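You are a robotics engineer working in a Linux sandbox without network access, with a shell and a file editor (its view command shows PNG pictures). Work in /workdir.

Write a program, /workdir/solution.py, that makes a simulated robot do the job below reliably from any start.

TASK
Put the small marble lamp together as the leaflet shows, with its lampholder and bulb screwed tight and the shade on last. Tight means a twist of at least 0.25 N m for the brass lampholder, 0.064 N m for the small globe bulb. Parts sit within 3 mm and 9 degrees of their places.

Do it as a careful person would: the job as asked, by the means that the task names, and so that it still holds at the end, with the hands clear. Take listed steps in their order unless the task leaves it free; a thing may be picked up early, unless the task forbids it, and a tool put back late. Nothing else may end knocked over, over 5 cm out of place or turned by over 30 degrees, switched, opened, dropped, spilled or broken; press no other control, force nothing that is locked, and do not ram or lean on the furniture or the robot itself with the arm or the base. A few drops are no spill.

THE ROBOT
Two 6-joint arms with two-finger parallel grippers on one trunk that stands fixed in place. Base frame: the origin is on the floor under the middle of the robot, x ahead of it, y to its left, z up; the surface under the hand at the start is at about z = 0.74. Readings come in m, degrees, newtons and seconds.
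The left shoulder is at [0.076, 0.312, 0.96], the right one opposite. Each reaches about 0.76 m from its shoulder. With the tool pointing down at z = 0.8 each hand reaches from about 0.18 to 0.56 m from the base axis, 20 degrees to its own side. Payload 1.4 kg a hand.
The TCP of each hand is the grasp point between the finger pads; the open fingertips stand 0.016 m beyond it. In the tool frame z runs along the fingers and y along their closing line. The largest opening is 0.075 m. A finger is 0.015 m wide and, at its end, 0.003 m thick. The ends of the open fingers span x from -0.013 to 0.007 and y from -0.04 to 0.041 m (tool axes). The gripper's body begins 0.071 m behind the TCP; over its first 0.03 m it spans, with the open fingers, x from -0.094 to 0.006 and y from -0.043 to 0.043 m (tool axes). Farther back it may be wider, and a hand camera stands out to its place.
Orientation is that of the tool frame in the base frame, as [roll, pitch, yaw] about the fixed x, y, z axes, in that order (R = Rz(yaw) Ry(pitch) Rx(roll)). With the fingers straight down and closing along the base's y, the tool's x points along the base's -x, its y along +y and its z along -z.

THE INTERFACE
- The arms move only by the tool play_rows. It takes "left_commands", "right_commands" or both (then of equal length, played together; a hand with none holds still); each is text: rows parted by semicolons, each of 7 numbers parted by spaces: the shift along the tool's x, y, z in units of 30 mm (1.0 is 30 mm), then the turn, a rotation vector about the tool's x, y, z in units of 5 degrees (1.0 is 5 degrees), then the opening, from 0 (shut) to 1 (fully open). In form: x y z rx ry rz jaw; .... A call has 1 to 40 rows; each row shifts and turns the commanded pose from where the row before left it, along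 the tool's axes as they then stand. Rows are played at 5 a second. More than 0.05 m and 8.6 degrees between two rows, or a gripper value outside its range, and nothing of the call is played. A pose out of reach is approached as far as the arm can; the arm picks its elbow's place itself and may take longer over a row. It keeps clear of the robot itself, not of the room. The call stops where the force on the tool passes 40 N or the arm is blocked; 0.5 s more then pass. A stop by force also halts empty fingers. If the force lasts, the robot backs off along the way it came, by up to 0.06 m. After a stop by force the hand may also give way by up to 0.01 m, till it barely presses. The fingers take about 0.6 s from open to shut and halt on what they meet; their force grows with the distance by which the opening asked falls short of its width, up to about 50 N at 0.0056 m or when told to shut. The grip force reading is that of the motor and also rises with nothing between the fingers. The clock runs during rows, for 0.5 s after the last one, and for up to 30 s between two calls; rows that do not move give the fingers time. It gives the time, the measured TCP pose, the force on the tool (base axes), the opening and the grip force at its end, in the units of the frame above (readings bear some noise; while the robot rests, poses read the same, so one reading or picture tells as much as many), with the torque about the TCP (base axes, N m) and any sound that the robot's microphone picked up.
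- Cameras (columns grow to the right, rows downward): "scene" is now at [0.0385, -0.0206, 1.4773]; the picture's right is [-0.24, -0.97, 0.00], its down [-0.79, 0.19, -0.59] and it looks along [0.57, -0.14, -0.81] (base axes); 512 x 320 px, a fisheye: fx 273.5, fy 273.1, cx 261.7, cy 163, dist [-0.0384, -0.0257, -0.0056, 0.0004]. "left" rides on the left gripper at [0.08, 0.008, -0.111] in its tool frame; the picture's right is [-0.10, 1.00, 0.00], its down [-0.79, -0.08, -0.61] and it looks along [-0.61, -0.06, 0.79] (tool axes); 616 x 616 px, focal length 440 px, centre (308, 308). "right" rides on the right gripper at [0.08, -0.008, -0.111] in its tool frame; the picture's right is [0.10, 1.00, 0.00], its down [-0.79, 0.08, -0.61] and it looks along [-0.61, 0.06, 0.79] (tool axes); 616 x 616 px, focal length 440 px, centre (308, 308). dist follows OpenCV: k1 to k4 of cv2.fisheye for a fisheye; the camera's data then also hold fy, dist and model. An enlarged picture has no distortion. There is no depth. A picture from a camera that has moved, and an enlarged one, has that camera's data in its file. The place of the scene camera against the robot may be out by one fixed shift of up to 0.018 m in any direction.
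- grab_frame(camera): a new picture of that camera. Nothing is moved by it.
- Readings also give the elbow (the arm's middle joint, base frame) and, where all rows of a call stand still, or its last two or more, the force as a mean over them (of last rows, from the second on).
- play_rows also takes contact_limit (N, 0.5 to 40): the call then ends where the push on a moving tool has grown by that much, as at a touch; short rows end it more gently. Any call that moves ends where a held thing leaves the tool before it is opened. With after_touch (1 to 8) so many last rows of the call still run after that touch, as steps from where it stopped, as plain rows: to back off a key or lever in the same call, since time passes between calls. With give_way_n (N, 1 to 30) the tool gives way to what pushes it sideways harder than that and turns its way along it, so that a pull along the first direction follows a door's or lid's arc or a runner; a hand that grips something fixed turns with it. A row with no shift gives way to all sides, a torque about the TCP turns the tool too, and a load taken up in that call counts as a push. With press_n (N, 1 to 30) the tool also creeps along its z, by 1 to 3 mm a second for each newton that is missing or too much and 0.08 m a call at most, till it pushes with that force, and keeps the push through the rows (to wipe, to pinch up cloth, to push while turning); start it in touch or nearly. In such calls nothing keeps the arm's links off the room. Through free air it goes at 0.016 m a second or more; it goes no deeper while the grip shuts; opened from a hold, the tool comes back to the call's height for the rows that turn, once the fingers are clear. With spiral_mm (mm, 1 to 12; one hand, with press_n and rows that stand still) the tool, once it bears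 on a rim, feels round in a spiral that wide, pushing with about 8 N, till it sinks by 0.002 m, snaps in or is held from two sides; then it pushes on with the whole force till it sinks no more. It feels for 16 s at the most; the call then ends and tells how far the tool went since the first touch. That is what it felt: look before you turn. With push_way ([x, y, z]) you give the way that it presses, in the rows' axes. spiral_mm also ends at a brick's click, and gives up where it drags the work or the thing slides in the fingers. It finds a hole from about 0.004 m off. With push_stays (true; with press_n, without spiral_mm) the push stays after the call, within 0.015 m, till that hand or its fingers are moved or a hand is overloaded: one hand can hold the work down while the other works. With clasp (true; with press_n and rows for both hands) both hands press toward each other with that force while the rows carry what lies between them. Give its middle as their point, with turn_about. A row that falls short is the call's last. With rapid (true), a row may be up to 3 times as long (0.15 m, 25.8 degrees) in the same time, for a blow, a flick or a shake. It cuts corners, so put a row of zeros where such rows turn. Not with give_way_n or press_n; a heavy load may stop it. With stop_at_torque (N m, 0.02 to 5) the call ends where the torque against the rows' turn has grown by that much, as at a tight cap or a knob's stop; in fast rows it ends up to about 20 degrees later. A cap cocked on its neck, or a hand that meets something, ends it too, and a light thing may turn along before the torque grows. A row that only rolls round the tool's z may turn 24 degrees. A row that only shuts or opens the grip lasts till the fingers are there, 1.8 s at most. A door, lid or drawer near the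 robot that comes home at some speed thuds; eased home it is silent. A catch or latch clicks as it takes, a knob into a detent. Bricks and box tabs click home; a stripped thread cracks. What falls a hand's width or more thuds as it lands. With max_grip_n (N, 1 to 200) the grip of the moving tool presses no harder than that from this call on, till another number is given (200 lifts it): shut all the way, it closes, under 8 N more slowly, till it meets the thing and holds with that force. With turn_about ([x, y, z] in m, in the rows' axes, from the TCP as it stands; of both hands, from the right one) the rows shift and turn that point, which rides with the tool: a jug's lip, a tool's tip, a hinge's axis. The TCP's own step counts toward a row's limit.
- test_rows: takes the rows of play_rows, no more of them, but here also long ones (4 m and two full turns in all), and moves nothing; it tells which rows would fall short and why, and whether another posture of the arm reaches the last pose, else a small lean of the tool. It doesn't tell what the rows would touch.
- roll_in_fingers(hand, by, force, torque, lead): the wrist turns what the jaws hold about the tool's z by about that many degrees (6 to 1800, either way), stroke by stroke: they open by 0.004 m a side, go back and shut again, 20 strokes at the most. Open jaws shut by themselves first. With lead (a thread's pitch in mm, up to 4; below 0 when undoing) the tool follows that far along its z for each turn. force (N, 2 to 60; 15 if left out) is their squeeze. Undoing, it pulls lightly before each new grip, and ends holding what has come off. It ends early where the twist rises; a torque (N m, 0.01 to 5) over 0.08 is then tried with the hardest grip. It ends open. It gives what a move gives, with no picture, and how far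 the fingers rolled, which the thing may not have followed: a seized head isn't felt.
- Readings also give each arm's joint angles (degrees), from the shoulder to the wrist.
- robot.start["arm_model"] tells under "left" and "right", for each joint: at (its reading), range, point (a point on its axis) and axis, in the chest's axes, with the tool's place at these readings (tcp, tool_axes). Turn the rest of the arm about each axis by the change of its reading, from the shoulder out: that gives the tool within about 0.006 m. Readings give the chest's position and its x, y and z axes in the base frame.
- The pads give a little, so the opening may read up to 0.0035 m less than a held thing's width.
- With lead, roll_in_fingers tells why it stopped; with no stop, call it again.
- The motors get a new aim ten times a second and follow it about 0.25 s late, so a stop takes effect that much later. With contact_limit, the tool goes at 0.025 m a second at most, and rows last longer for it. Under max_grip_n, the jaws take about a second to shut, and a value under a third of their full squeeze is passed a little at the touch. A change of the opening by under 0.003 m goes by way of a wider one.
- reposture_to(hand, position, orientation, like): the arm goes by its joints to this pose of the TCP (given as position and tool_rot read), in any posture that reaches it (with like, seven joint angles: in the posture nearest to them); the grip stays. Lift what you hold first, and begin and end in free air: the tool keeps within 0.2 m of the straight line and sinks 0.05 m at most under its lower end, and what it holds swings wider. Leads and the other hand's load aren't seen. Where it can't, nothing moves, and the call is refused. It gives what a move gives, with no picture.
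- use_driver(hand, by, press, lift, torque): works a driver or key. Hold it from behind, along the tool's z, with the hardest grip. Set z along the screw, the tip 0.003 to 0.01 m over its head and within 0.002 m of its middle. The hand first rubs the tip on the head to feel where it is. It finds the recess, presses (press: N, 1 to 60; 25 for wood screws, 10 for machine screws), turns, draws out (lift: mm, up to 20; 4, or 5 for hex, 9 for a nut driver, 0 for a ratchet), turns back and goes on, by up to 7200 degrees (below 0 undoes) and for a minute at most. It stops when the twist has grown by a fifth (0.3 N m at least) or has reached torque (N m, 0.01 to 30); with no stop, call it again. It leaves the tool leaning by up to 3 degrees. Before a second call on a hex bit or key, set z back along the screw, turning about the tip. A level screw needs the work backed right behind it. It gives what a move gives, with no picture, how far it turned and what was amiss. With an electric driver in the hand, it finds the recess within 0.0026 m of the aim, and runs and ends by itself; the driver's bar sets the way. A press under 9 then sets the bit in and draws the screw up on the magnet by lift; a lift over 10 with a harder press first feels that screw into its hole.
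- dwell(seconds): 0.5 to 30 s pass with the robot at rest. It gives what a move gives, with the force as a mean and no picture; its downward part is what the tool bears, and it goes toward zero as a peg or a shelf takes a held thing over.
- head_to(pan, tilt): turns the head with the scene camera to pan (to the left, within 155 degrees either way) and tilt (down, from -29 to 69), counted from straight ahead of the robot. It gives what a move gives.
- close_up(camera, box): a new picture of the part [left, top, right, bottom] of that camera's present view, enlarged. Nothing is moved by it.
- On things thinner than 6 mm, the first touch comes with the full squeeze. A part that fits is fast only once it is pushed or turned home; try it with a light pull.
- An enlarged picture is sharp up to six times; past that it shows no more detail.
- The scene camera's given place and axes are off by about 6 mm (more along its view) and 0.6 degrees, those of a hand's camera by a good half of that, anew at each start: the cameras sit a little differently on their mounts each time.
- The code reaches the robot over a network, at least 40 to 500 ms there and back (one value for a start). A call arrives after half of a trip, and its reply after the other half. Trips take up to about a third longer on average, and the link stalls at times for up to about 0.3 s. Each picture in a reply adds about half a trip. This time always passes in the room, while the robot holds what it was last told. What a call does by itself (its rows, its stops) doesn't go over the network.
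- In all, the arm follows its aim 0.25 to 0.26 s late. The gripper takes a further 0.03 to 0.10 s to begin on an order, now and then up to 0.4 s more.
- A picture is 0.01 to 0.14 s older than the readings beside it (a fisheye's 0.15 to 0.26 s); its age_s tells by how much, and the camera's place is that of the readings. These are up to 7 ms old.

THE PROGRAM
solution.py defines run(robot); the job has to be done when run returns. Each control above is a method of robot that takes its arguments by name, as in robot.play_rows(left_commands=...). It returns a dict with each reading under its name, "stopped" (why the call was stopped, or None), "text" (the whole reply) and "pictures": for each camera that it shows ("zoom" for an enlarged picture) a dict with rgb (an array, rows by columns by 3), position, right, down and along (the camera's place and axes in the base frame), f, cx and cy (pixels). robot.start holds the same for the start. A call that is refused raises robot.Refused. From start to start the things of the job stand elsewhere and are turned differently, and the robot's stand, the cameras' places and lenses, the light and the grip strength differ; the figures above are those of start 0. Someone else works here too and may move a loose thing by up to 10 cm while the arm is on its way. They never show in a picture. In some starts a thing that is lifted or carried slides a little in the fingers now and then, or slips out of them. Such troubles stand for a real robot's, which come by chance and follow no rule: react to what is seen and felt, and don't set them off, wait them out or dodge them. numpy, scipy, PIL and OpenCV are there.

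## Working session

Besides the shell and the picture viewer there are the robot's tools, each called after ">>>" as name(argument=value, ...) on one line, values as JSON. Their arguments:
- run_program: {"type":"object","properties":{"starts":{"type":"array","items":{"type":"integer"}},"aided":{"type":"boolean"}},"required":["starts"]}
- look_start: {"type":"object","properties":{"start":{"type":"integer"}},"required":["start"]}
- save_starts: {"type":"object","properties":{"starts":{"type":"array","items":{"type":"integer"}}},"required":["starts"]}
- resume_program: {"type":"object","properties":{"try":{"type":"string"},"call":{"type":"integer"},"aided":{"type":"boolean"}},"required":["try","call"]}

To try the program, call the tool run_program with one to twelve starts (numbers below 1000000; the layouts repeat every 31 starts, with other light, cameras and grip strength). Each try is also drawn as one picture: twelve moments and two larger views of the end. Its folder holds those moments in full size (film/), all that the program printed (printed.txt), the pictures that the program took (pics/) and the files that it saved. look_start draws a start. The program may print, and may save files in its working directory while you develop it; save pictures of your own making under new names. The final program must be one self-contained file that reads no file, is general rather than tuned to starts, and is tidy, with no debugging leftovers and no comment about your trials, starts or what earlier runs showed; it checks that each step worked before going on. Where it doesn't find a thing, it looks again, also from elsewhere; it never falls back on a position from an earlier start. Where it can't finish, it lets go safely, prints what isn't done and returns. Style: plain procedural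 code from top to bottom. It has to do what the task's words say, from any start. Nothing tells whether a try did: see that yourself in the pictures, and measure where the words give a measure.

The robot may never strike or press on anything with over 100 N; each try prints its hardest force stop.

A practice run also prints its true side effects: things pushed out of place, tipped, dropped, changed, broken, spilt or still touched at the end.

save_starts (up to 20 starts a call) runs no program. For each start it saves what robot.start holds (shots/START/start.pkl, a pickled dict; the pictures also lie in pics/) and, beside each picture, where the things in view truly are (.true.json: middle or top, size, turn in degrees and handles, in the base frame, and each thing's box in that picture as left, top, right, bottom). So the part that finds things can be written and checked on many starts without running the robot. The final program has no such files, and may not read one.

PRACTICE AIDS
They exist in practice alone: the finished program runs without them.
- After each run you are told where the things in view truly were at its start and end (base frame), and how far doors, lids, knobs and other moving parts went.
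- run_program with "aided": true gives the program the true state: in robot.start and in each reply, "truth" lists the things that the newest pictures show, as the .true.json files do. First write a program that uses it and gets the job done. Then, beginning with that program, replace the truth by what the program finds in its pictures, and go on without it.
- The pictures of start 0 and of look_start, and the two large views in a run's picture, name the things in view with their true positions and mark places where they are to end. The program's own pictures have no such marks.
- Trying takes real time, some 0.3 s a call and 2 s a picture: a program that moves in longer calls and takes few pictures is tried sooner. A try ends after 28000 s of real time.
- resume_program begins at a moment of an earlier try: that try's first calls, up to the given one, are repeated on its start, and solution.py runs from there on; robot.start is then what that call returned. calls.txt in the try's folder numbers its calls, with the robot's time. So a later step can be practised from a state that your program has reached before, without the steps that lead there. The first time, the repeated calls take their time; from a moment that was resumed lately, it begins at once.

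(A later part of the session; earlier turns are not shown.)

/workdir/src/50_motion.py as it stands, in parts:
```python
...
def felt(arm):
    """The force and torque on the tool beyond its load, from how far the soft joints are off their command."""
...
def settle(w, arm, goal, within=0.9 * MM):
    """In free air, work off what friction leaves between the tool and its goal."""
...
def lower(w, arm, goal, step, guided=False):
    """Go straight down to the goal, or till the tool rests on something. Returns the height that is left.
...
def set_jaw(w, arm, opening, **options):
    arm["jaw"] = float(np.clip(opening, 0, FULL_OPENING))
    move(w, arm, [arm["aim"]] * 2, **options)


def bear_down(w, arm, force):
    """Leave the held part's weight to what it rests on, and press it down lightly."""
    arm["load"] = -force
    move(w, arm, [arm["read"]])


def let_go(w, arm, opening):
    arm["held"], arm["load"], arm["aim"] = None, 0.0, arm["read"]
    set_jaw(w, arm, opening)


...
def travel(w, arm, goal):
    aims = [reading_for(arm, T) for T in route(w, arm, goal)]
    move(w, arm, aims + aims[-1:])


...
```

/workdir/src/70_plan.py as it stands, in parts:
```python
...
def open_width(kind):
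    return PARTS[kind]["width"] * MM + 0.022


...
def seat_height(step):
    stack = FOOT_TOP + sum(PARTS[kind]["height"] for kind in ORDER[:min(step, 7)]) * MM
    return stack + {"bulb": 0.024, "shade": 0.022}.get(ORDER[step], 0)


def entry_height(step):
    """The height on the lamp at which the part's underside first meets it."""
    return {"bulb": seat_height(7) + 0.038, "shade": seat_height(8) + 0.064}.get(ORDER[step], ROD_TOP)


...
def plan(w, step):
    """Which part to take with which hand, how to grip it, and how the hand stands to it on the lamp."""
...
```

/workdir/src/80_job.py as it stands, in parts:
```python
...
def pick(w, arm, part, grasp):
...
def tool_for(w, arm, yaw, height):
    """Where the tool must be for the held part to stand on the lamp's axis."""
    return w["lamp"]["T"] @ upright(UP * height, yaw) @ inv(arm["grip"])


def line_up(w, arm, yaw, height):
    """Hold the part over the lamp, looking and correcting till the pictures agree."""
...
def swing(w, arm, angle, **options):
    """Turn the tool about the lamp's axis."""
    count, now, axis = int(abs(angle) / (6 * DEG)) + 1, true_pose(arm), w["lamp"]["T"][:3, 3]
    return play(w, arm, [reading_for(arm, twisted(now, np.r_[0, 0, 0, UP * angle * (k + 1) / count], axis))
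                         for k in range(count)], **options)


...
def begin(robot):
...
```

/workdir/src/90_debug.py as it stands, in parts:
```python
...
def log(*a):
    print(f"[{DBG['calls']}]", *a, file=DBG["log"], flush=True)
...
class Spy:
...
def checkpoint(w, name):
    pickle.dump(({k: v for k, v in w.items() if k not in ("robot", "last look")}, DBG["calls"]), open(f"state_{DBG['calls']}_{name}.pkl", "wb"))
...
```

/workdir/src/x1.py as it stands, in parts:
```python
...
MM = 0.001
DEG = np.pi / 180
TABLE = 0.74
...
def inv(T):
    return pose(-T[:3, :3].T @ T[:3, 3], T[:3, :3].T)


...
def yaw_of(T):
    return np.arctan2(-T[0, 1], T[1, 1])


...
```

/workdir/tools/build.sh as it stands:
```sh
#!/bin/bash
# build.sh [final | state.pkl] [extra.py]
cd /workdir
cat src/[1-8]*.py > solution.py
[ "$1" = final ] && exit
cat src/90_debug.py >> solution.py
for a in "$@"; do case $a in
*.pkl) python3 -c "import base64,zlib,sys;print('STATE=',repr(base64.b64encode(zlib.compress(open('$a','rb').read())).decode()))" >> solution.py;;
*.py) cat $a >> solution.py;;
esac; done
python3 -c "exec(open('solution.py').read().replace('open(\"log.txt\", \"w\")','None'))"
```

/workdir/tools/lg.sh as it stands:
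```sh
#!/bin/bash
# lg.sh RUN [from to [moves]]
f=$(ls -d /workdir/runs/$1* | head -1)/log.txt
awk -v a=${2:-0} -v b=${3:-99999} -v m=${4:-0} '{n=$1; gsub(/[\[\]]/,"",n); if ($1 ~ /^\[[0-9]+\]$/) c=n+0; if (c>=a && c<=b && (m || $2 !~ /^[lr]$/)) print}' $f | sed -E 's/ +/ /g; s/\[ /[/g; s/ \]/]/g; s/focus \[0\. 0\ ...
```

```bash
cd /workdir && tools/lg.sh 014_start9 0 140 1 | cut -c1-230
```

```text
[2] l t7 n26 true [171. 560. 979.2] yaw 50.0 lag [1. 0. -0.8 0.1 0.1 -0.] F [1. -0.2 -0.6] T [0.09 0.16 0.06] Tz -0.01 o 75.1 g 0.0 
[3] r t15 n37 true [169.8 -560. 978.6] yaw -50.0 lag [-0.2 0. -1.4 0.1 0.2 -0.] F [0.2 -0.1 -0.9] T [-0.03 0.04 -0.02] Tz -0.03 o 74.8 g 0.1 
[10] survey [1.3 1.2 10.7 -0.1 -0.1 0.]
[10] leaflet [747.6 34.4 740.] yaw -7.8 lean 0.0 0.69 
[10] foot [445.3 -32.7 740.] yaw -0.0 lean 0.0 0.51 
[10] shade [580.9 -359. 740.] yaw 0.6 lean 0.0 0.70 TRUE yaw -151.0 tilt 0 z [0.74 0.83] diff [-7.1 -5. 0.]
[10] tray [531.6 243.4 740.] yaw 0.2 lean 0.0 0.50 
[10] band [531.1 173.1 755.] yaw 1.1 lean 0.0 0.00 TRUE yaw -90.0 tilt 0 z [0.755 0.76] diff [-8.9 -1.9 0.5]
[10] band [531. 243.1 755.] yaw 2.3 lean 0.0 0.00 TRUE yaw -90.0 tilt 0 z [0.755 0.76] diff [-9. -1.9 0.5]
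[10] band [530.6 313.1 755.] yaw 0.9 lean 0.0 0.00 TRUE yaw -90.0 tilt 0 z [0.755 0.76] diff [-9.4 -1.9 0.5]
[10] holder [309.6 -76.8 740.] yaw 0.1 lean 0.0 0.83 TRUE yaw -84.0 tilt 0 z [0.74 0.778] diff [-9.4 -2.8 0.]
[10] ring [390.8 -394.7 740.] yaw -0.1 lean 0.0 0.63 
[10] taper [335.5 122.3 740.] yaw -26.7 lean 0.0 0.67 TRUE yaw -117.0 tilt 0 z [0.74 0.8] diff [-9.5 -1.7 0.]
[10] flared [332.5 31.6 740.] yaw 5.6 lean 0.0 0.62 TRUE yaw 6.0 tilt 0 z [0.74 0.79] diff [-9.5 -2.4 0.]
[10] bulb [334. -294.3 740.] yaw -0.1 lean 0.0 0.55 TRUE yaw -163.0 tilt 0 z [0.74 0.804] diff [-9. -4.3 -0.]
[10] green [384.8 400.3 740.] yaw 15.1 lean 0.0 0.70 TRUE yaw -165.0 tilt 0 z [0.74 0.754] diff [-10.2 -1.7 0.]
[10] green [445.2 263.6 740.] yaw 16.6 lean 0.0 0.65 TRUE yaw -163.0 tilt 0 z [0.74 0.754] diff [-9.8 -2.4 0.]
[11] r t30 n36 true [295.5 -46. 931.3] yaw 4.9 lag [-0.3 -0.9 1.3 0.4 -0.1 0.1] F [0.2 -0.6 0.4] T [0.16 0.02 0.06] Tz 0.04 o 69.9 g 0.1 
[12] fingers [0.91 0.89] [1.2 -2.3 3.3 0.2 0.3 -0.1]
[12] look right foot True [foot 0.92/264] tool [-10.6 -3.9 1.3 -0.5 -0.3 0.5] focus [-0. -0. 0. 0.] TRUE yaw -90.0 tilt 0 z [0.74 0.931] diff [-9.7 -2.7 -0.]
[13] r t33 n11 true [337.8 -121.2 909.4] yaw 39.4 lag [0.2 1. -0.6 -0.1 0.2 -0.4] F [-0.1 0.8 -0.3] T [-0.14 0.01 -0.11] Tz -0.06 o 49.9 g 0.0 
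[14] fingers [0.96 0.74] [1.1 -2. 3.3 0.2 0.4 -0.]
[14] look right foot True [foot 0.77/351] tool [-0.7 -0.3 0.5 0. -0.3 0.3] focus [-0. -0. 0. 0.] TRUE yaw -90.0 tilt 0 z [0.74 0.931] diff [-9.7 -2.7 -0.]
[15] r t36 n10 true [409.9 -158.4 900.7] yaw 74.6 lag [-1.2 -0.3 0.7 -0.2 -0.3 -0.1] F [-0.5 0.3 0.2] T [-0.07 -0.14 -0.08] Tz -0.03 o 65.0 g 0.0 
[16] fingers [0.89 0.82] [1.2 -2.2 3.3 0.2 0.4 -0.1]
[16] look right foot True [foot 0.87/324] tool [0.5 -1.1 0.4 0. -0.1 -0.2] focus [-0. -0. 0. 0.] TRUE yaw -90.0 tilt 0 z [0.74 0.931] diff [-9.7 -2.7 -0.]
[17] r t39 n6 true [376.8 -130.7 879.8] yaw 54.9 lag [0.8 -0.1 -0.1 0.2 0.3 0.1] F [0.6 -0.7 0.] T [0.1 0.14 0.16] Tz 0.03 o 60.0 g 0.0 
[18] fingers [0.99 0.73] [1.1 -2.2 3.2 0.1 0.4 -0.1]
[18] look right foot True [foot 0.76/407] tool [0.3 -1.6 -0.1 0. 0.1 -0.] focus [-0. -0. 0. 0.] TRUE yaw -90.0 tilt 0 z [0.74 0.931] diff [-9.7 -2.7 -0.]
[19] r t46 n30 true [170. -558.2 977.8] yaw -49.8 lag [0.3 0.8 -2.1 0.1 -0.1 0.2] F [0.2 -0.1 -1.4] T [-0.06 -0.04 0.02] Tz 0.02 o 60.0 g 0.1 
[20] l t54 n38 true [297.2 -4.4 931.2] yaw -10.9 lag [-0.7 0.1 1.2 -0.2 0. -0.] F [-0.2 0.1 0.5] T [-0.04 -0.01 -0.01] Tz -0.04 o 70.0 g 0.1 
[21] fingers [0.81 0.99] [1.6 1.4 -4.2 0. 0.2 0.]
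[21] look left foot True [foot 0.85/244] tool [-14.8 -14.1 4.6 -2.2 -3. 0.2] focus [-0. -0. 0. 0.] TRUE yaw -90.0 tilt 0 z [0.74 0.931] diff [-9.7 -2.7 -0.]
[22] l t58 n11 true [346.8 67.1 910.1] yaw -45.9 lag [-1. -0.6 0.1 0.1 0.4 -0.1] F [-0.2 -0.2 0.3] T [0.07 0.04 0.] Tz -0.01 o 50.0 g 0.0 
[23] fingers [0.79 1.0] [1.5 2.7 -4.1 0.2 0.2 0.5]
[23] look left foot True [foot 0.84/320] tool [-0.6 1.6 1.6 -0.1 -0.7 -0.1] focus [-0. -0. 0. 0.] TRUE yaw -90.0 tilt 0 z [0.74 0.931] diff [-9.7 -2.7 -0.]
[24] l t61 n10 true [423.6 95.7 901.3] yaw -80.9 lag [-1. 0.1 1.5 0. 0.2 -0.] F [-0.2 0.2 0.7] T [0.02 0.02 -0.03] Tz 0.0 o 64.9 g 0.0 
[25] fingers [0.74 1.0] [1.3 2.7 -4. 0.2 0.2 0.5]
[25] look left foot True [foot 0.91/312] tool [0.5 -0.3 0.4 -0.2 -0.3 0.] focus [-0. -0. 0. 0.] TRUE yaw -90.0 tilt 0 z [0.74 0.931] diff [-9.7 -2.7 -0.]
[26] l t63 n6 true [387.2 73. 880.8] yaw -61.0 lag [0.5 0.7 0.9 -0.2 0.5 -0.1] F [0.2 1.4 1.] T [-0.11 0.19 -0.19] Tz 0.0 o 59.7 g 0.1 
[27] fingers [0.35 0.97] [1.3 2.5 -4.1 0.2 0.2 0.4]
[27] look left foot True [foot 0.75/396] tool [-1. 1.8 0.6 -0.1 0.2 0.1] focus [-0. -0. 0. 0.] TRUE yaw -90.0 tilt 0 z [0.74 0.931] diff [-9.7 -2.7 -0.]
[28] l t66 n7 true [325.6 127.3 844.] yaw -27.0 lag [-1.4 1. 0.1 0. 0.4 -0.2] F [-1.6 2.1 2.6] T [-0.11 0.16 -0.18] Tz -0.04 o 62.0 g 0.0 
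[29] look left taper True [taper 0.87/135] tool [-0.7 1.8 1.2 -0.4 -0.2 -0.1] focus [-0.1 -0.3 0.1 -0.3] TRUE yaw -117.0 tilt 0 z [0.74 0.8] diff [-9.6 -2. 0.1]
[30] l t67 n2 true [327.2 125.2 831.] yaw -26.8 lag [-0.9 -0.1 1.8 -0.3 0.2 -0.] F [-2.8 1.8 3.8] T [-0.02 0.14 -0.03] Tz -0.03 o 62.0 g 0.0 
[31] l t68 n1 true [327.4 125.9 829.] yaw -26.7 lag [-0.3 -0.5 1.4 -0.2 0.1 0.3] F [-2.1 0.3 2.4] T [0.09 0.04 0.15] Tz 0.01 o 62.0 g 0.0 
[32] l t69 n1 true [326.8 125.3 817.7] yaw -27.2 lag [-0.6 -1.3 2.1 -0.2 0. 0.] F [-2.7 0.4 3.1] T [0.12 0.06 0.13] Tz -0.03 o 62.0 g 0.0 
[33] look left taper True [taper 0.92/192] tool [-0.9 0.1 0.8 0. -0.1 -0.1] focus [0.6 -0.1 0.1 -0.1] TRUE yaw -117.0 tilt 0 z [0.74 0.8] diff [-9. -2.1 0.2]
[34] l t70 n2 true [327.3 126.5 800.1] yaw -27.1 lag [-0.6 -1. 1.9 -0.3 0. -0.] F [-2.3 0.5 2.8] T [0.08 0.06 0.09] Tz 0.01 o 62.0 g 0.0 
[35] l t72 n2 true [327. 127.5 799.2] yaw -27.3 lag [-1. -0. 1.1 -0. 0.3 -0.2] F [-1.7 1.4 2.6] T [-0. 0.17 -0.09] Tz 0.05 o 39.3 g 45.3 {max_grip_n: 50}
[36] l t73 n3 true [326.8 127.2 838.] yaw -27.4 lag [-0.6 -0. -1.3 0.1 0.7 -0.1] F [-0.2 0.5 0.4] T [-0.04 0.15 -0.08] Tz -0.05 o 39.3 g 45.2 
[37] l t81 n34 true [445.5 -22.1 1012.3] yaw -90.2 lag [-0.8 0.4 0.6 -0.1 0.5 0.] F [-0.1 0.5 0.4] T [-0.02 0.04 -0.06] Tz 0.05 o 39.3 g 45.1 
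[39] look left foot True [foot 0.52/63 0.91/187 taper 0.85/154 0.87/121] tool [-0.5 3.2 -2.3 0.1 0.1 0.2] focus [-0. -0. 0. 0.] TRUE yaw -90.0 tilt 0 z [0.74 0.931] diff [-9.7 -2.7 -0.]
[39] held [444.6 -29.8 951.6] yaw -89.6 lean 0.3 in hand [-0.6 0.7 -0.1 -0.4 -0.1 0.1] to lamp [-0.7 2.9 211.6] TRUE yaw -180.0 tilt 1 z [0.95 1.011] diff [-9.3 -2.7 1.6]
[40] l t82 n1 true [446.1 -21.3 1001.9] yaw -90.2 lag [-0.1 1.1 4.9 -0.3 0.2 0.4] F [-0.4 0.7 1.3] T [0.02 -0. 0.09] Tz 0.01 o 39.3 g 44.9 
[41] l t83 n1 true [445.7 -21.6 995.] yaw -90.7 lag [-0. 1.2 2.1 -0.2 0.6 0.3] F [-0.1 0.9 0.8] T [-0.04 0.08 -0.05] Tz 0.06 o 39.3 g 44.9 
[42] l t84 n1 true [445.1 -22.7 995.2] yaw -90.8 lag [-0.5 0.4 0.6 -0.2 0.8 0.1] F [-0. 0.7 0.5] T [-0.03 0.11 -0.11] Tz 0.01 o 39.3 g 45.4 
[43] l t85 n1 true [446.1 -23.2 996.9] yaw -90.6 lag [0.2 -0.7 0.7 -0.1 0.7 0.1] F [-0. 0.3 0.4] T [0.04 0.11 -0.08] Tz -0.06 o 39.3 g 44.4 
[44] l t86 n1 true [445.4 -22.8 995.2] yaw -90.6 lag [-0.3 -0.9 -1.2 -0. 0.7 0.] F [0.1 0. -0.1] T [-0. 0.11 -0.07] Tz -0.01 o 39.3 g 45.1 
[45] l t86 n1 true [445.4 -21.5 994.2] yaw -90.5 lag [-0.4 -0.1 -3.3 0.2 1. 0.1] F [0.2 0.1 -0.4] T [-0.03 0.13 -0.07] Tz -0.02 o 39.3 g 44.9 
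[47] look left foot True [foot 0.63/59 0.97/172 taper 0.80/154 0.86/127] tool [-0.7 -0.4 -0.3 0. -0.1 -0.] focus [-0. -0. 0. 0.] TRUE yaw -90.0 tilt 0 z [0.74 0.931] diff [-9.7 -2.7 -0.]
[47] held [444.7 -32.2 935.6] yaw -90.0 lean 0.3 in hand [0.1 0.5 -0.3 0. -0.1 0.1] to lamp [-0.5 0.4 195.6] TRUE yaw 180.0 tilt 1 z [0.933 0.994] diff [-10.2 -2.3 1.6]
[48] l t88 n1 true [445.3 -21.9 996.5] yaw -90.7 lag [-0.1 0.1 -4.1 0.2 1. -0.] F [0.3 0.4 -0.5] T [-0.05 0.15 -0.19] Tz 0.02 o 39.3 g 44.8 
[50] look left foot True [foot 0.67/60 0.95/173 taper 0.82/154 0.84/127] tool [0.1 -0. -0. -0. -0. -0.] focus [-0. -0. 0. 0.] TRUE yaw -90.0 tilt 0 z [0.74 0.931] diff [-9.7 -2.7 -0.]
[50] held [445.2 -32.7 937.9] yaw -90.2 lean 0.1 in hand [0. -0.3 0.4 0.1 0.1 -0.2] to lamp [-0.1 0. 197.9] TRUE yaw 180.0 tilt 1 z [0.936 0.997] diff [-9.8 -2.7 1.9]
[51] l t89 n1 true [445.8 -22.4 994.3] yaw -90.7 lag [0.3 -0.3 -2.3 0.3 0.9 -0.2] F [0.2 0.8 -0.1] T [0.06 0.18 -0.31] Tz -0.02 o 39.3 g 45.1 
[52] l t90 n1 true [445.1 -22.7 990.9] yaw -90.4 lag [-0.1 -0.9 -1.7 0.1 0.8 -0.] F [0.1 0.1 -0.1] T [0.04 0.13 -0.13] Tz 0.0 o 39.3 g 44.9 
[53] l t91 n1 true [444.8 -21.5 985.6] yaw -90.4 lag [-0.6 -0.2 -3. 0.1 1. 0.1] F [0.1 0.1 -0.4] T [-0.03 0.13 -0.08] Tz 0.04 o 39.3 g 44.9 
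[54] l t92 n1 true [445.9 -22.1 983.4] yaw -90.3 lag [0.2 -0.5 -1.3 0. 0.8 0.2] F [0.1 0. -0.1] T [0. 0.12 -0.04] Tz 0.0 o 39.3 g 44.4 
[55] l t92 n1 true [444.7 -21.8 981.4] yaw -90.6 lag [-0.6 -0.4 -0.9 0.1 0.8 0.] F [-0.1 0.3 0.1] T [0.02 0.1 -0.1] Tz 0.0 o 39.3 g 44.5 
[56] l t93 n1 true [445. -22.1 976.5] yaw -90.6 lag [-0.3 -0.7 1.1 -0. 0.6 0.] F [-0.2 0.3 0.5] T [0.07 0.08 -0.08] Tz -0.02 o 39.3 g 44.5 
[57] l t94 n1 true [445.1 -21.6 970.3] yaw -90.5 lag [-0.3 -0.1 1.9 -0. 0.6 0.1] F [-0.3 0.5 0.7] T [0.07 0.07 -0.05] Tz 0.01 o 39.3 g 45.0 
[58] l t95 n1 true [445. -22. 964.1] yaw -90.6 lag [-0.4 -0.5 2.5 -0.1 0.3 0.1] F [-0.3 0.4 0.8] T [0.08 0.03 -0.02] Tz -0.01 o 39.3 g 44.9 
[59] l t96 n1 true [444.6 -22.6 960.4] yaw -90.6 lag [-0.8 -1. 3.8 -0.1 0.3 0.] F [-0.6 0.3 1.] T [0.13 -0. 0.01] Tz -0.03 o 39.3 g 44.6 
[60] l t97 n1 true [444.7 -21.9 958.4] yaw -90.6 lag [-0.7 -0.4 3.2 -0.1 0.3 0.] F [-0.5 0.5 0.9] T [0.09 0. -0.02] Tz 0.04 o 39.3 g 44.9 
[61] l t98 n2 true [444.8 -22.1 937.3] yaw -90.6 lag [-0.5 -0.5 4. -0.2 0.2 0.] F [-0.5 0.6 1.2] T [0.09 -0. -0.01] Tz 0.0 o 39.3 g 45.2 
[62] l t99 n2 true [445.1 -22.1 914.4] yaw -90.5 lag [-0.3 -0.5 3.1 -0.1 0.2 0.1] F [-0.5 0.4 0.9] T [0.09 -0.01 0.03] Tz 0.04 o 39.3 g 44.9 
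[63] l t100 n2 true [444.4 -23.3 893.3] yaw -90.6 lag [-1.1 -1.6 3.9 -0.2 0.1 -0.] F [-0.7 -0. 1.] T [0.12 -0.06 0.09] Tz -0.04 o 39.3 g 45.2 
[64] l t101 n2 true [445.3 -22.6 871.5] yaw -90.6 lag [-0.2 -0.9 4.1 -0.2 0.1 -0.] F [-0.6 0.5 1.3] T [0.11 -0.02 0.01] Tz 0.03 o 39.3 g 44.9 
[65] l t102 n2 true [445.3 -22.1 848.7] yaw -90.5 lag [-0.2 -0.3 3.2 -0.1 0.2 0.1] F [-0.6 0.5 1.1] T [0.08 -0.04 0.04] Tz 0.0 o 39.3 g 44.8 
[66] l t103 n2 true [445.6 -22.7 828.] yaw -90.6 lag [0. -0.9 3.1 -0.1 0.2 0.] F [-0.5 0.4 1.1] T [0.11 -0.01 -0.01] Tz 0.03 o 39.3 g 45.2 
[67] l t104 n1 true [445.5 -22.7 824.4] yaw -90.7 lag [-0. -0.9 3.5 -0.1 0.2 -0.1] F [-0.5 0.6 1.3] T [0.13 -0.01 -0.06] Tz -0.01 o 39.3 g 44.4 
[68] l t104 n1 true [445.3 -22.9 823.6] yaw -90.6 lag [-0.2 -1.1 6. -0.2 0.2 0.] F [-0.9 0.8 2.] T [0.17 -0.06 0.03] Tz -0.02 o 39.3 g 44.8 
[69] l t105 n1 true [445.5 -22.9 823.6] yaw -90.7 lag [0. -1. 8.5 -0.2 0.2 -0.1] F [-1.3 1.5 3.] T [0.26 -0.06 -0.05] Tz -0.05 o 39.3 g 45.0 
[69] left 0.001999780365001036
[70] l t106 n1 true [444.9 -23.3 824.3] yaw -90.7 lag [-0.7 -0. 0. 0.2 0.1 0.] F [-0.2 -0.1 0.1] T [0.06 -0.03 0.03] Tz -0.09 o 39.3 g 44.4 
[71] l t107 n2 true [444.4 -23. 823.9] yaw -90.7 lag [-0.5 0.2 -0.2 0.1 0.2 -0.] F [-0.1 0.2 0.1] T [0.02 0.02 -0.04] Tz -0.02 o 62.4 g 0.1 
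[72] look left taper True [taper 0.95/147] tool [0. 0.1 -0.6 0.2 0.2 0.3] focus [-0.5 -1.2 0.4 -0.7] TRUE yaw 180.0 tilt 0 z [0.764 0.824] diff [-10.3 -3.9 0.4]
[73] l t110 n10 true [445.6 -22.8 962.2] yaw -90.4 lag [0.4 0.5 -4.1 0.3 0.6 -0.] F [0.6 0.1 -0.8] T [-0.04 0.13 -0.15] Tz 0.03 o 62.4 g 0.1 
[74] l t116 n24 true [521.7 171.3 808.] yaw 0.6 lag [0.8 -1.4 2.9 -0.4 0. -0.4] F [-0.9 0.4 1.4] T [-0.1 0.12 -0.09] Tz 0.07 o 60.4 g 0.2 
[75] look left band True [band 0.73/115 band 0.78/130] tool [-0.5 -0.8 -0.5 -0.1 0.5 0.1] focus [0.2 0.1 -0. -0.7] TRUE yaw -90.0 tilt 0 z [0.755 0.76] diff [-8.6 -1.8 0.5]
[76] l t117 n2 true [521.2 172.3 789.1] yaw 0.7 lag [1. -2.3 2.1 -0.4 0.3 -0.] F [-0.7 -0.3 1.2] T [-0.01 0.21 0.07] Tz -0.01 o 60.4 g 0.0 
[77] l t118 n1 true [520.7 173.1 776.7] yaw 0.5 lag [0.6 -2. 1.7 -0.4 0. -0.] F [-0.6 -0.3 0.8] T [-0.02 0.08 0.04] Tz 0.03 o 60.4 g 0.1 
[78] l t119 n1 true [519.8 173.4 768.6] yaw 0.6 lag [-0.4 -1.8 1.4 -0.4 -0.1 0.1] F [-1. -0.4 1.] T [-0. -0.03 0.08] Tz 0.03 o 60.4 g 0.0 
[79] look left band True [band 0.95/86 band 0.77/115] tool [-0.1 0.2 -0.3 0. -0.1 -0.] focus [-0.1 -0.1 -0.2 -0.] TRUE yaw -90.0 tilt 0 z [0.755 0.76] diff [-8.7 -1.9 0.3]
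[80] l t120 n1 true [520. 173.3 765.6] yaw 0.4 lag [-1.3 -1.6 0.9 -0.2 0. 0.1] F [-1.3 -0.4 1.2] T [0.03 -0.04 0.11] Tz -0.03 o 60.4 g 0.1 
[81] l t120 n1 true [521.9 172.7 766.4] yaw 0.5 lag [-0.2 -2. 1.2 -0.1 0.1 0.3] F [-1. -0.8 1.] T [0.11 0.05 0.19] Tz 0.0 o 60.4 g 0.0 
[82] l t121 n1 true [522.4 172.9 766.9] yaw 0.0 lag [1. -2.1 1.8 -0.1 -0.1 -0.1] F [-0.5 -0.5 0.7] T [0.08 0.05 0.08] Tz 0.03 o 60.4 g 0.0 
[83] l t122 n1 true [520.6 173.1 765.4] yaw 0.3 lag [0.2 -2. 0.9 -0.1 0. 0.] F [-0.5 -0.7 0.5] T [0.09 0.04 0.11] Tz -0.02 o 60.4 g 0.0 
[84] l t124 n2 true [520.3 173.3 765.3] yaw 0.1 lag [-0. -1.8 0.7 -0.2 -0.1 -0.2] F [-0.3 -0.3 0.3] T [0.01 -0.01 0.01] Tz 0.0 o 37.2 g 27.4 {max_grip_n: 30}
[85] l t125 n3 true [518.5 173.5 801.7] yaw 0.1 lag [-1.9 0.1 -3.5 -0.1 0.4 0.] F [0.7 -0.2 -1.3] T [-0.01 -0.05 0.02] Tz 0.02 o 37.2 g 27.0 
[86] l t133 n32 true [444.4 -21.1 964.6] yaw -90.2 lag [-1.1 0.4 0.8 -0.3 -0.1 0.2] F [-0.2 -0.2 0.] T [-0.12 -0.09 0.18] Tz 0.03 o 37.2 g 27.3 
[88] look left foot True [foot 0.78/106 0.77/319 band 0.88/93 0.77/47] tool [-0.7 1. -1.1 -0.2 0.2 0.] focus [-0. -0. 0. 0.] TRUE yaw -90.0 tilt 0 z [0.74 0.931] diff [-9.7 -2.7 -0.]
[88] held [444. -32.3 952.3] yaw -89.6 lean 2.8 in hand [-1.1 0.3 1.5 -0.5 3.4 0.1] to lamp [-1.3 0.3 212.3] TRUE yaw 180.0 tilt 0 z [0.952 0.958] diff [-9.1 -2.5 -0.2]
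[89] l t134 n1 true [445.2 -20.4 951.9] yaw -90.7 lag [-1.2 0.1 3. 0.1 -0.4 0.1] F [-0.8 -0. 0.6] T [0.1 -0.15 0.16] Tz 0.01 o 37.2 g 27.3 
[90] l t135 n1 true [445.2 -20.1 949.7] yaw -90.6 lag [-1.2 -0. 3.1 0.2 -0.1 0.1] F [-0.7 0.1 0.7] T [0.12 -0.1 0.11] Tz -0.01 o 37.2 g 27.2 
[92] look left foot True [foot 0.71/122 0.79/299 band 0.82/93 0.85/47] tool [0. 0.9 0.3 -0.1 -0.1 0.1] focus [-0. -0. 0. 0.] TRUE yaw -90.0 tilt 0 z [0.74 0.931] diff [-9.7 -2.7 -0.]
[92] held [445.5 -33. 938.9] yaw -89.9 lean 1.3 in hand [-0.1 0.4 1.2 0.6 -0.4 -0.9] to lamp [0.2 -0.4 198.9] TRUE yaw 179.0 tilt 3 z [0.938 0.945] diff [-8.5 -3. -0.6]
[93] l t136 n1 true [445.4 -19. 945.6] yaw -90.7 lag [-0.7 -0.2 -1.4 -0.2 0.5 0.1] F [0.2 -0.2 -0.3] T [-0.08 0.06 0.02] Tz 0.0 o 37.2 g 27.2 
[94] l t137 n1 true [445.7 -17.6 949.] yaw -90.6 lag [0.1 1.1 -2. -0. 0.7 0.2] F [0.4 0.3 -0.2] T [-0.1 0.11 -0.04] Tz 0.06 o 37.2 g 27.5 
[95] l t138 n1 true [444.9 -19. 949.] yaw -90.8 lag [-0. 0.7 -2.8 0.1 0.8 0.1] F [0.4 0.2 -0.4] T [-0.07 0.14 -0.09] Tz -0.02 o 37.2 g 27.4 
[96] l t139 n1 true [444.6 -19.5 950.6] yaw -90.9 lag [-0.2 0.1 -2. -0.1 0.5 -0.] F [0.4 0.1 -0.4] T [-0.08 0.1 -0.09] Tz -0.04 o 37.2 g 27.3 
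[98] look left foot True [foot 0.82/121 0.78/302 band 0.83/94 0.83/46] tool [1. 0.3 -0.1 0.1 -0.1 0.1] focus [-0. -0. 0. 0.] TRUE yaw -90.0 tilt 0 z [0.74 0.931] diff [-9.7 -2.7 -0.]
[98] held [445.8 -30.8 940.4] yaw -90.6 lean 1.5 in hand [0.8 -0.3 -2.4 -0.2 -0.8 1.] to lamp [0.6 1.9 200.4] TRUE yaw 179.0 tilt 3 z [0.938 0.946] diff [-9.2 -2.8 0.9]
[99] l t140 n1 true [445.7 -19.9 954.9] yaw -90.5 lag [0.4 1.4 3.6 -0.4 -0.1 -0.3] F [-0. 1.5 1.1] T [-0.01 0.06 -0.23] Tz -0.04 o 37.2 g 27.6 
[100] l t141 n1 true [445.6 -22.1 949.7] yaw -89.9 lag [0.9 0.4 3.3 -0.3 -0.1 0.1] F [-0. 0.6 0.9] T [0.01 0.02 -0.02] Tz -0.01 o 37.2 g 27.3 
[101] l t142 n1 true [444.6 -21. 947.2] yaw -90.3 lag [0.3 0.9 1.1 -0.3 0.1 0.] F [0.1 0.6 0.4] T [-0.07 0.04 -0.05] Tz 0.02 o 37.2 g 27.4 
[102] l t142 n1 true [443.9 -21. 947.1] yaw -90.2 lag [-0.7 1.1 -0.3 -0. 0.3 0.1] F [-0. 0.4 0.1] T [-0.07 0.02 0.] Tz 0.02 o 37.2 g 27.3 
[103] l t143 n1 true [445.7 -21.2 949.6] yaw -90.2 lag [0.5 1. 1. -0.1 0.3 0.2] F [0.1 0.6 0.4] T [-0.03 0.07 -0.05] Tz 0.04 o 37.2 g 27.5 
[105] look left foot True [foot 0.83/121 0.80/298 band 0.87/68 0.78/46] tool [0.3 0.5 -0. -0. 0. 0.1] focus [-0. -0. 0. 0.] TRUE yaw -90.0 tilt 0 z [0.74 0.931] diff [-9.7 -2.7 -0.]
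[105] held [446.5 -33.8 938.1] yaw -89.8 lean 4.3 in hand [-1.2 0.3 2.2 -0.1 4.3 0.1] to lamp [1.2 -1.1 198.1] TRUE yaw 180.0 tilt 2 z [0.938 0.944] diff [-8.5 -3. -0.4]
[106] l t145 n1 true [443. -19.8 945.4] yaw -90.6 lag [-1.4 0.2 -3.1 0.2 0.6 -0.1] F [0.1 -0.1 -0.6] T [-0.04 0.05 -0.08] Tz 0.01 o 37.2 g 27.1 
[107] l t146 n1 true [445.3 -19.9 951.] yaw -90.4 lag [-0.6 -0.9 -1.3 0.1 0.3 -0.1] F [0.1 -0.3 -0.3] T [0.02 0.04 -0.05] Tz -0.01 o 37.2 g 26.8 
[108] l t146 n1 true [445.2 -18.8 948.5] yaw -90.3 lag [-0.4 -0.6 -2.8 0. 0.3 -0.] F [0.3 -0.6 -0.7] T [-0.07 0.03 0.03] Tz 0.01 o 37.2 g 27.0 
[109] l t147 n1 true [445.1 -18.2 949.3] yaw -90.3 lag [-0.2 -0.1 -2.7 -0. 0.2 0.1] F [0.3 -0.5 -0.7] T [-0.1 0.02 0.06] Tz -0.02 o 37.2 g 27.8 
[111] look left foot True [foot 0.78/122 0.77/303 band 0.78/93 0.75/60] tool [-1.1 0.3 -0.6 -0.1 0.1 0.] focus [-0. -0. 0. 0.] TRUE yaw -90.0 tilt 0 z [0.74 0.931] diff [-9.7 -2.7 -0.]
[111] held [444.1 -32.8 939.] yaw -90.4 lean 4.7 in hand [0.3 -0.3 0.3 0.5 -4.5 0.2] to lamp [-1.2 -0.1 199.] TRUE yaw 179.0 tilt 6 z [0.937 0.946] diff [-8.9 -2.6 0.5]
[112] l t148 n1 true [445.6 -18.3 956.7] yaw -89.9 lag [0.2 0.6 3.9 -0.8 -0.4 0.1] F [-0.1 0.4 0.8] T [-0.14 -0.05 0.12] Tz -0.02 o 37.2 g 27.5 
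[113] l t149 n1 true [444.9 -18.5 948.1] yaw -90.0 lag [-0. 0.8 1.5 -0.4 0.2 0.] F [0.1 0.6 0.5] T [-0.08 0.05 -0.04] Tz -0.01 o 37.2 g 27.4 
[114] l t150 n1 true [445.9 -18.5 947.5] yaw -89.9 lag [0.7 0.9 -0.3 -0.3 0.1 0.1] F [0.4 0.4 -0.] T [-0.12 0.05 -0.03] Tz 0.0 o 37.2 g 27.3 
[115] l t151 n1 true [445.5 -18.9 947.5] yaw -89.9 lag [0.8 0.6 -2. -0.2 0.2 0.] F [0.5 0.2 -0.4] T [-0.12 0.08 -0.07] Tz -0.01 o 37.2 g 27.2 
[116] l t152 n1 true [444.6 -18.2 947.6] yaw -89.9 lag [0.1 1.2 -3.1 0. 0.4 0.1] F [0.4 0.2 -0.6] T [-0.12 0.07 -0.07] Tz -0.03 o 37.2 g 27.4 
[117] l t152 n1 true [444.5 -18.2 948.3] yaw -90.0 lag [-0.3 1.4 -3.5 0.2 0.6 -0.] F [0.3 0.5 -0.5] T [-0.07 0.1 -0.14] Tz -0.05 o 37.2 g 26.5 
[118] l t153 n1 true [445.6 -18.6 947.] yaw -89.8 lag [0.4 1.2 -0.9 0. 0.3 0.1] F [0.3 0.6 -0.] T [-0.06 0.07 -0.1] Tz 0.02 o 37.2 g 27.4 
[119] l t154 n1 true [445.8 -19.4 944.6] yaw -89.8 lag [1. 0.5 0.5 -0.1 -0.1 0.1] F [0.2 0.3 0.2] T [-0.04 0.02 -0.02] Tz -0.06 o 37.2 g 27.5 
[120] l t155 n1 true [445.2 -17.1 939.3] yaw -89.7 lag [0.8 2.4 -0.8 -0.2 -0. 0.2] F [0.3 0.6 -0.] T [-0.17 0.01 0.01] Tz 0.09 o 37.2 g 27.5 
[121] l t156 n1 true [445.5 -19.5 940.] yaw -89.9 lag [1.1 0.9 3.8 -0.4 -0.4 0.1] F [-0.1 0.7 0.9] T [-0.04 -0.03 0.03] Tz -0.01 o 37.2 g 27.0 
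[122] l t157 n1 true [444.1 -19.3 934.7] yaw -90.1 lag [-0.1 0.7 2.6 -0.1 -0. -0.1] F [-0.2 0.8 0.8] T [0.04 0.01 -0.08] Tz 0.0 o 37.2 g 27.2 
[123] l t158 n1 true [445.2 -18.9 932.] yaw -90.0 lag [0.4 0.7 1.2 -0.1 0. -0.] F [0. 0.6 0.4] T [0.01 0.03 -0.09] Tz 0.05 o 37.2 g 27.1 
[124] l t158 n1 true [444.6 -19.1 926.9] yaw -90.0 lag [-0.2 0.5 3.1 -0.2 -0.1 -0.1] F [-0.3 0.7 0.9] T [0.04 -0.02 -0.05] Tz -0.01 o 37.2 g 27.1 
[125] l t159 n1 true [445.2 -19.5 920.5] yaw -89.9 lag [0.4 0.2 3.6 -0.2 -0.2 -0.] F [-0.3 0.6 1.] T [0.06 -0.01 -0.03] Tz -0.01 o 37.2 g 26.8 
[126] l t160 n1 true [445.3 -20.3 914.] yaw -90.0 lag [0.5 -0.6 4.1 -0.3 -0.2 -0.1] F [-0.3 0.5 1.] T [0.09 0.01 -0.06] Tz 0.03 o 37.2 g 27.4 
[127] l t161 n1 true [445.6 -20.1 911.5] yaw -90.0 lag [0.8 -0.4 4.2 -0.3 -0.1 -0.1] F [-0.2 0.7 1.1] T [0.09 0.03 -0.09] Tz 0.0 o 37.2 g 26.6 
[128] l t162 n2 true [445.6 -20.2 889.2] yaw -89.9 lag [0.7 -0.4 3.8 -0.2 -0.2 -0.] F [-0.2 0.4 1.] T [0.06 -0. -0.01] Tz 0.0 o 37.2 g 27.2 
[129] l t163 n2 true [446.4 -19.7 866.9] yaw -89.9 lag [1.6 0.2 3.5 -0.3 -0.1 0.] F [-0. 0.8 1.] T [0.05 0.05 -0.09] Tz 0.03 o 37.2 g 27.0 
[130] l t164 n2 true [445.1 -21.1 844.7] yaw -90.0 lag [0.2 -1.2 3.2 -0.2 -0.1 -0.1] F [-0.3 0.1 0.8] T [0.07 -0.02 0.01] Tz -0.03 o 37.2 g 27.4 
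[131] l t165 n1 true [445.2 -21.2 840.8] yaw -90.0 lag [0.3 -1.3 3.7 -0.2 -0.1 -0.1] F [-0.4 0.2 0.9] T [0.09 -0.01 0.] Tz -0.02 o 37.2 g 27.3 
[132] l t165 n1 true [445. -21.2 837.2] yaw -90.1 lag [0.1 -1.2 4.1 -0.3 0. -0.1] F [-0.4 0.4 1.2] T [0.1 0. -0.04] Tz -0.03 o 37.2 g 27.3 
[133] l t166 n1 true [445. -20.9 835.3] yaw -90.1 lag [0.2 -0.9 6. -0.3 0. -0.1] F [-0.7 0.9 1.8] T [0.16 -0.02 -0.06] Tz -0.01 o 37.3 g 27.7 
[134] l t167 n1 true [444.9 -21.1 835.1] yaw -90.1 lag [0.1 -1.1 7.7 -0.3 0. -0.1] F [-1. 1.1 2.4] T [0.21 -0.04 -0.04] Tz -0.04 o 37.3 g 27.6 
[135] l t168 n1 true [444.9 -21.2 834.9] yaw -90.1 lag [0. -1.1 9.2 -0.3 -0. -0.2] F [-1.2 1.3 2.8] T [0.24 -0.06 -0.03] Tz 0.0 o 37.3 g 27.9 
[135] left 0.0010455356488006107
[136] l t169 n1 true [445.5 -20.5 835.7] yaw -90.0 lag [0.5 0.8 0.5 -0. 0. 0.1] F [0. 0.4 0.3] T [-0.01 0.01 -0.01] Tz 0.01 o 37.3 g 27.6 
[137] l t170 n2 true [445.5 -21.1 835.9] yaw -90.0 lag [0.1 -0.7 0.3 -0.1 0.1 0.] F [0. -0.2 -0.] T [0. 0.02 0.02] Tz -0.02 o 60.5 g 0.1 
[138] look left band True [band 0.85/78] tool [0.2 -0.7 -0.4 -0.3 -0.2 -0.] focus [-0.2 -0.9 0.2 -0.2] TRUE yaw 180.0 tilt 0 z [0.824 0.829] diff [-9.9 -3.6 0.7]
[139] l t172 n9 true [445.6 -20.8 960.2] yaw -90.1 lag [-0.1 0.5 -5.6 0.2 0.5 -0.] F [0.6 -0.3 -1.3] T [-0.13 0.07 -0.05] Tz -0.04 o 60.5 g 0.1 
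[140] l t179 n29 true [377.6 397.8 800.6] yaw 15.0 lag [-0.4 -0.6 0.6 -0.3 0.1 -0.] F [-0.9 -0.2 1.4] T [-0.06 0.03 -0.02] Tz -0.04 o 57.5 g 0.0 
```

```bash
cd /workdir && cat > src/x2.py <<'EOF'

def body(robot):
    w = begin(robot)
    step = 7; kind = "holder"
    choice = plan(w, step)
    arm, part = choice["arm"], choice["part"]
    pick(w, arm, part, choice["pick"])
    yaw = yaw_of(choice["place"] @ inv(choice["pick"]))
    travel(w, arm, tool_for(w, arm, yaw, entry_height(step) + 0.022))
    line_up(w, arm, yaw, entry_height(step) + 0.008)
    log("left", lower(w, arm, tool_for(w, arm, yaw, seat_height(step) - 0.002), 0.004))
    bear_down(w, arm, 1.5)
    checkpoint(w, "on")
    for k in range(10):
        for j in range(3):
            log("swing", swing(w, arm, -30 * DEG))
        r = w["robot"].grab_frame(camera=arm["name"])
        log([t for t in r["truth"] if t["name"] in ("brass lampholder", "marble lamp foot")])
        if abs(felt(arm)[5]) > 0.6: break
        let_go(w, arm, open_width(kind) - 0.008)
        swing(w, arm, 90 * DEG)
        settle(w, arm, tool_for(w, arm, yaw, part["T"][2, 3] - TABLE), 1.5 * MM)
        set_jaw(w, arm, 0, max_grip_n=30)
        arm["held"] = part
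        bear_down(w, arm, 1.5)
        checkpoint(w, f"s{k}")
def run(robot):
    try: body(Spy(robot))
    except Exception:
        log(traceback.format_exc()); print(traceback.format_exc()[-900:])
EOF
tools/build.sh runs/014_start9/state_361_7.pkl src/x2.py; tail -3 runs/014_start9/calls.txt | cut -c1-150
```

```text
359 407.8 s play_rows
360 407.9 s grab_frame
361 409.5 s play_rows
```

>>> resume_program(try="014_start9", call=361, aided=true)

```text
start 9: the program ran to its end; ended at 414 s after 2 calls; force stops 0; side effects: none; picture: runs/015_start9/film.png
truly, at the start (base frame, m): tall marble taper middle [0.345, 0.124, 0.77], turned -117.0 degrees; brass band middle [0.54, 0.315, 0.757], turned -90.0 degrees; brass band middle [0.54, 0.245, 0.757], turned -90.0 degrees; brass band middle [0.54, 0.175, 0.757], turned -90.0 degrees; green marble block middle [0.455, 0.266, 0.747], turned -163.0 degrees; green marble block middle [0.395, 0.402, 0.747], turned -165.0 degrees; flared marble block middle [0.342, 0.034, 0.765], turned 6.0 degrees; small linen lampshade middle [0.588, -0.354, 0.785], turned -151.0 degrees; brass lampholder middle [0.319, -0.074, 0.759], turned -84.0 degrees; small globe bulb middle [0.343, -0.29, 0.772], turned -163.0 degrees; marble lamp foot middle [0.455, -0.03, 0.835], turned -90.0 degrees
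truly, at the end (base frame, m): flared marble block middle [0.455, -0.03, 0.892], turned 0.0 degrees; small linen lampshade middle [0.588, -0.354, 0.785], turned -151.0 degrees; brass lampholder middle [0.324, -0.155, 0.759], turned -81.0 degrees; small globe bulb middle [0.343, -0.29, 0.772], turned -163.0 degrees; marble lamp foot middle [0.455, -0.03, 0.835], turned -90.0 degrees
Traceback (most recent call last):
  File "solution.py", line 1377, in run
    try: body(Spy(robot))
         ~~~~^^^^^^^^^^^^
  File "solution.py", line 1356, in body
    pick(w, arm, part, choice["pick"])
    ~~~~^^^^^^^^^^^^^^^^^^^^^^^^^^^^^^
  File "solution.py", line 1167, in pick
    raise RuntimeError(f"the {kind} isn't where it was")
RuntimeError: the holder isn't where it was
```

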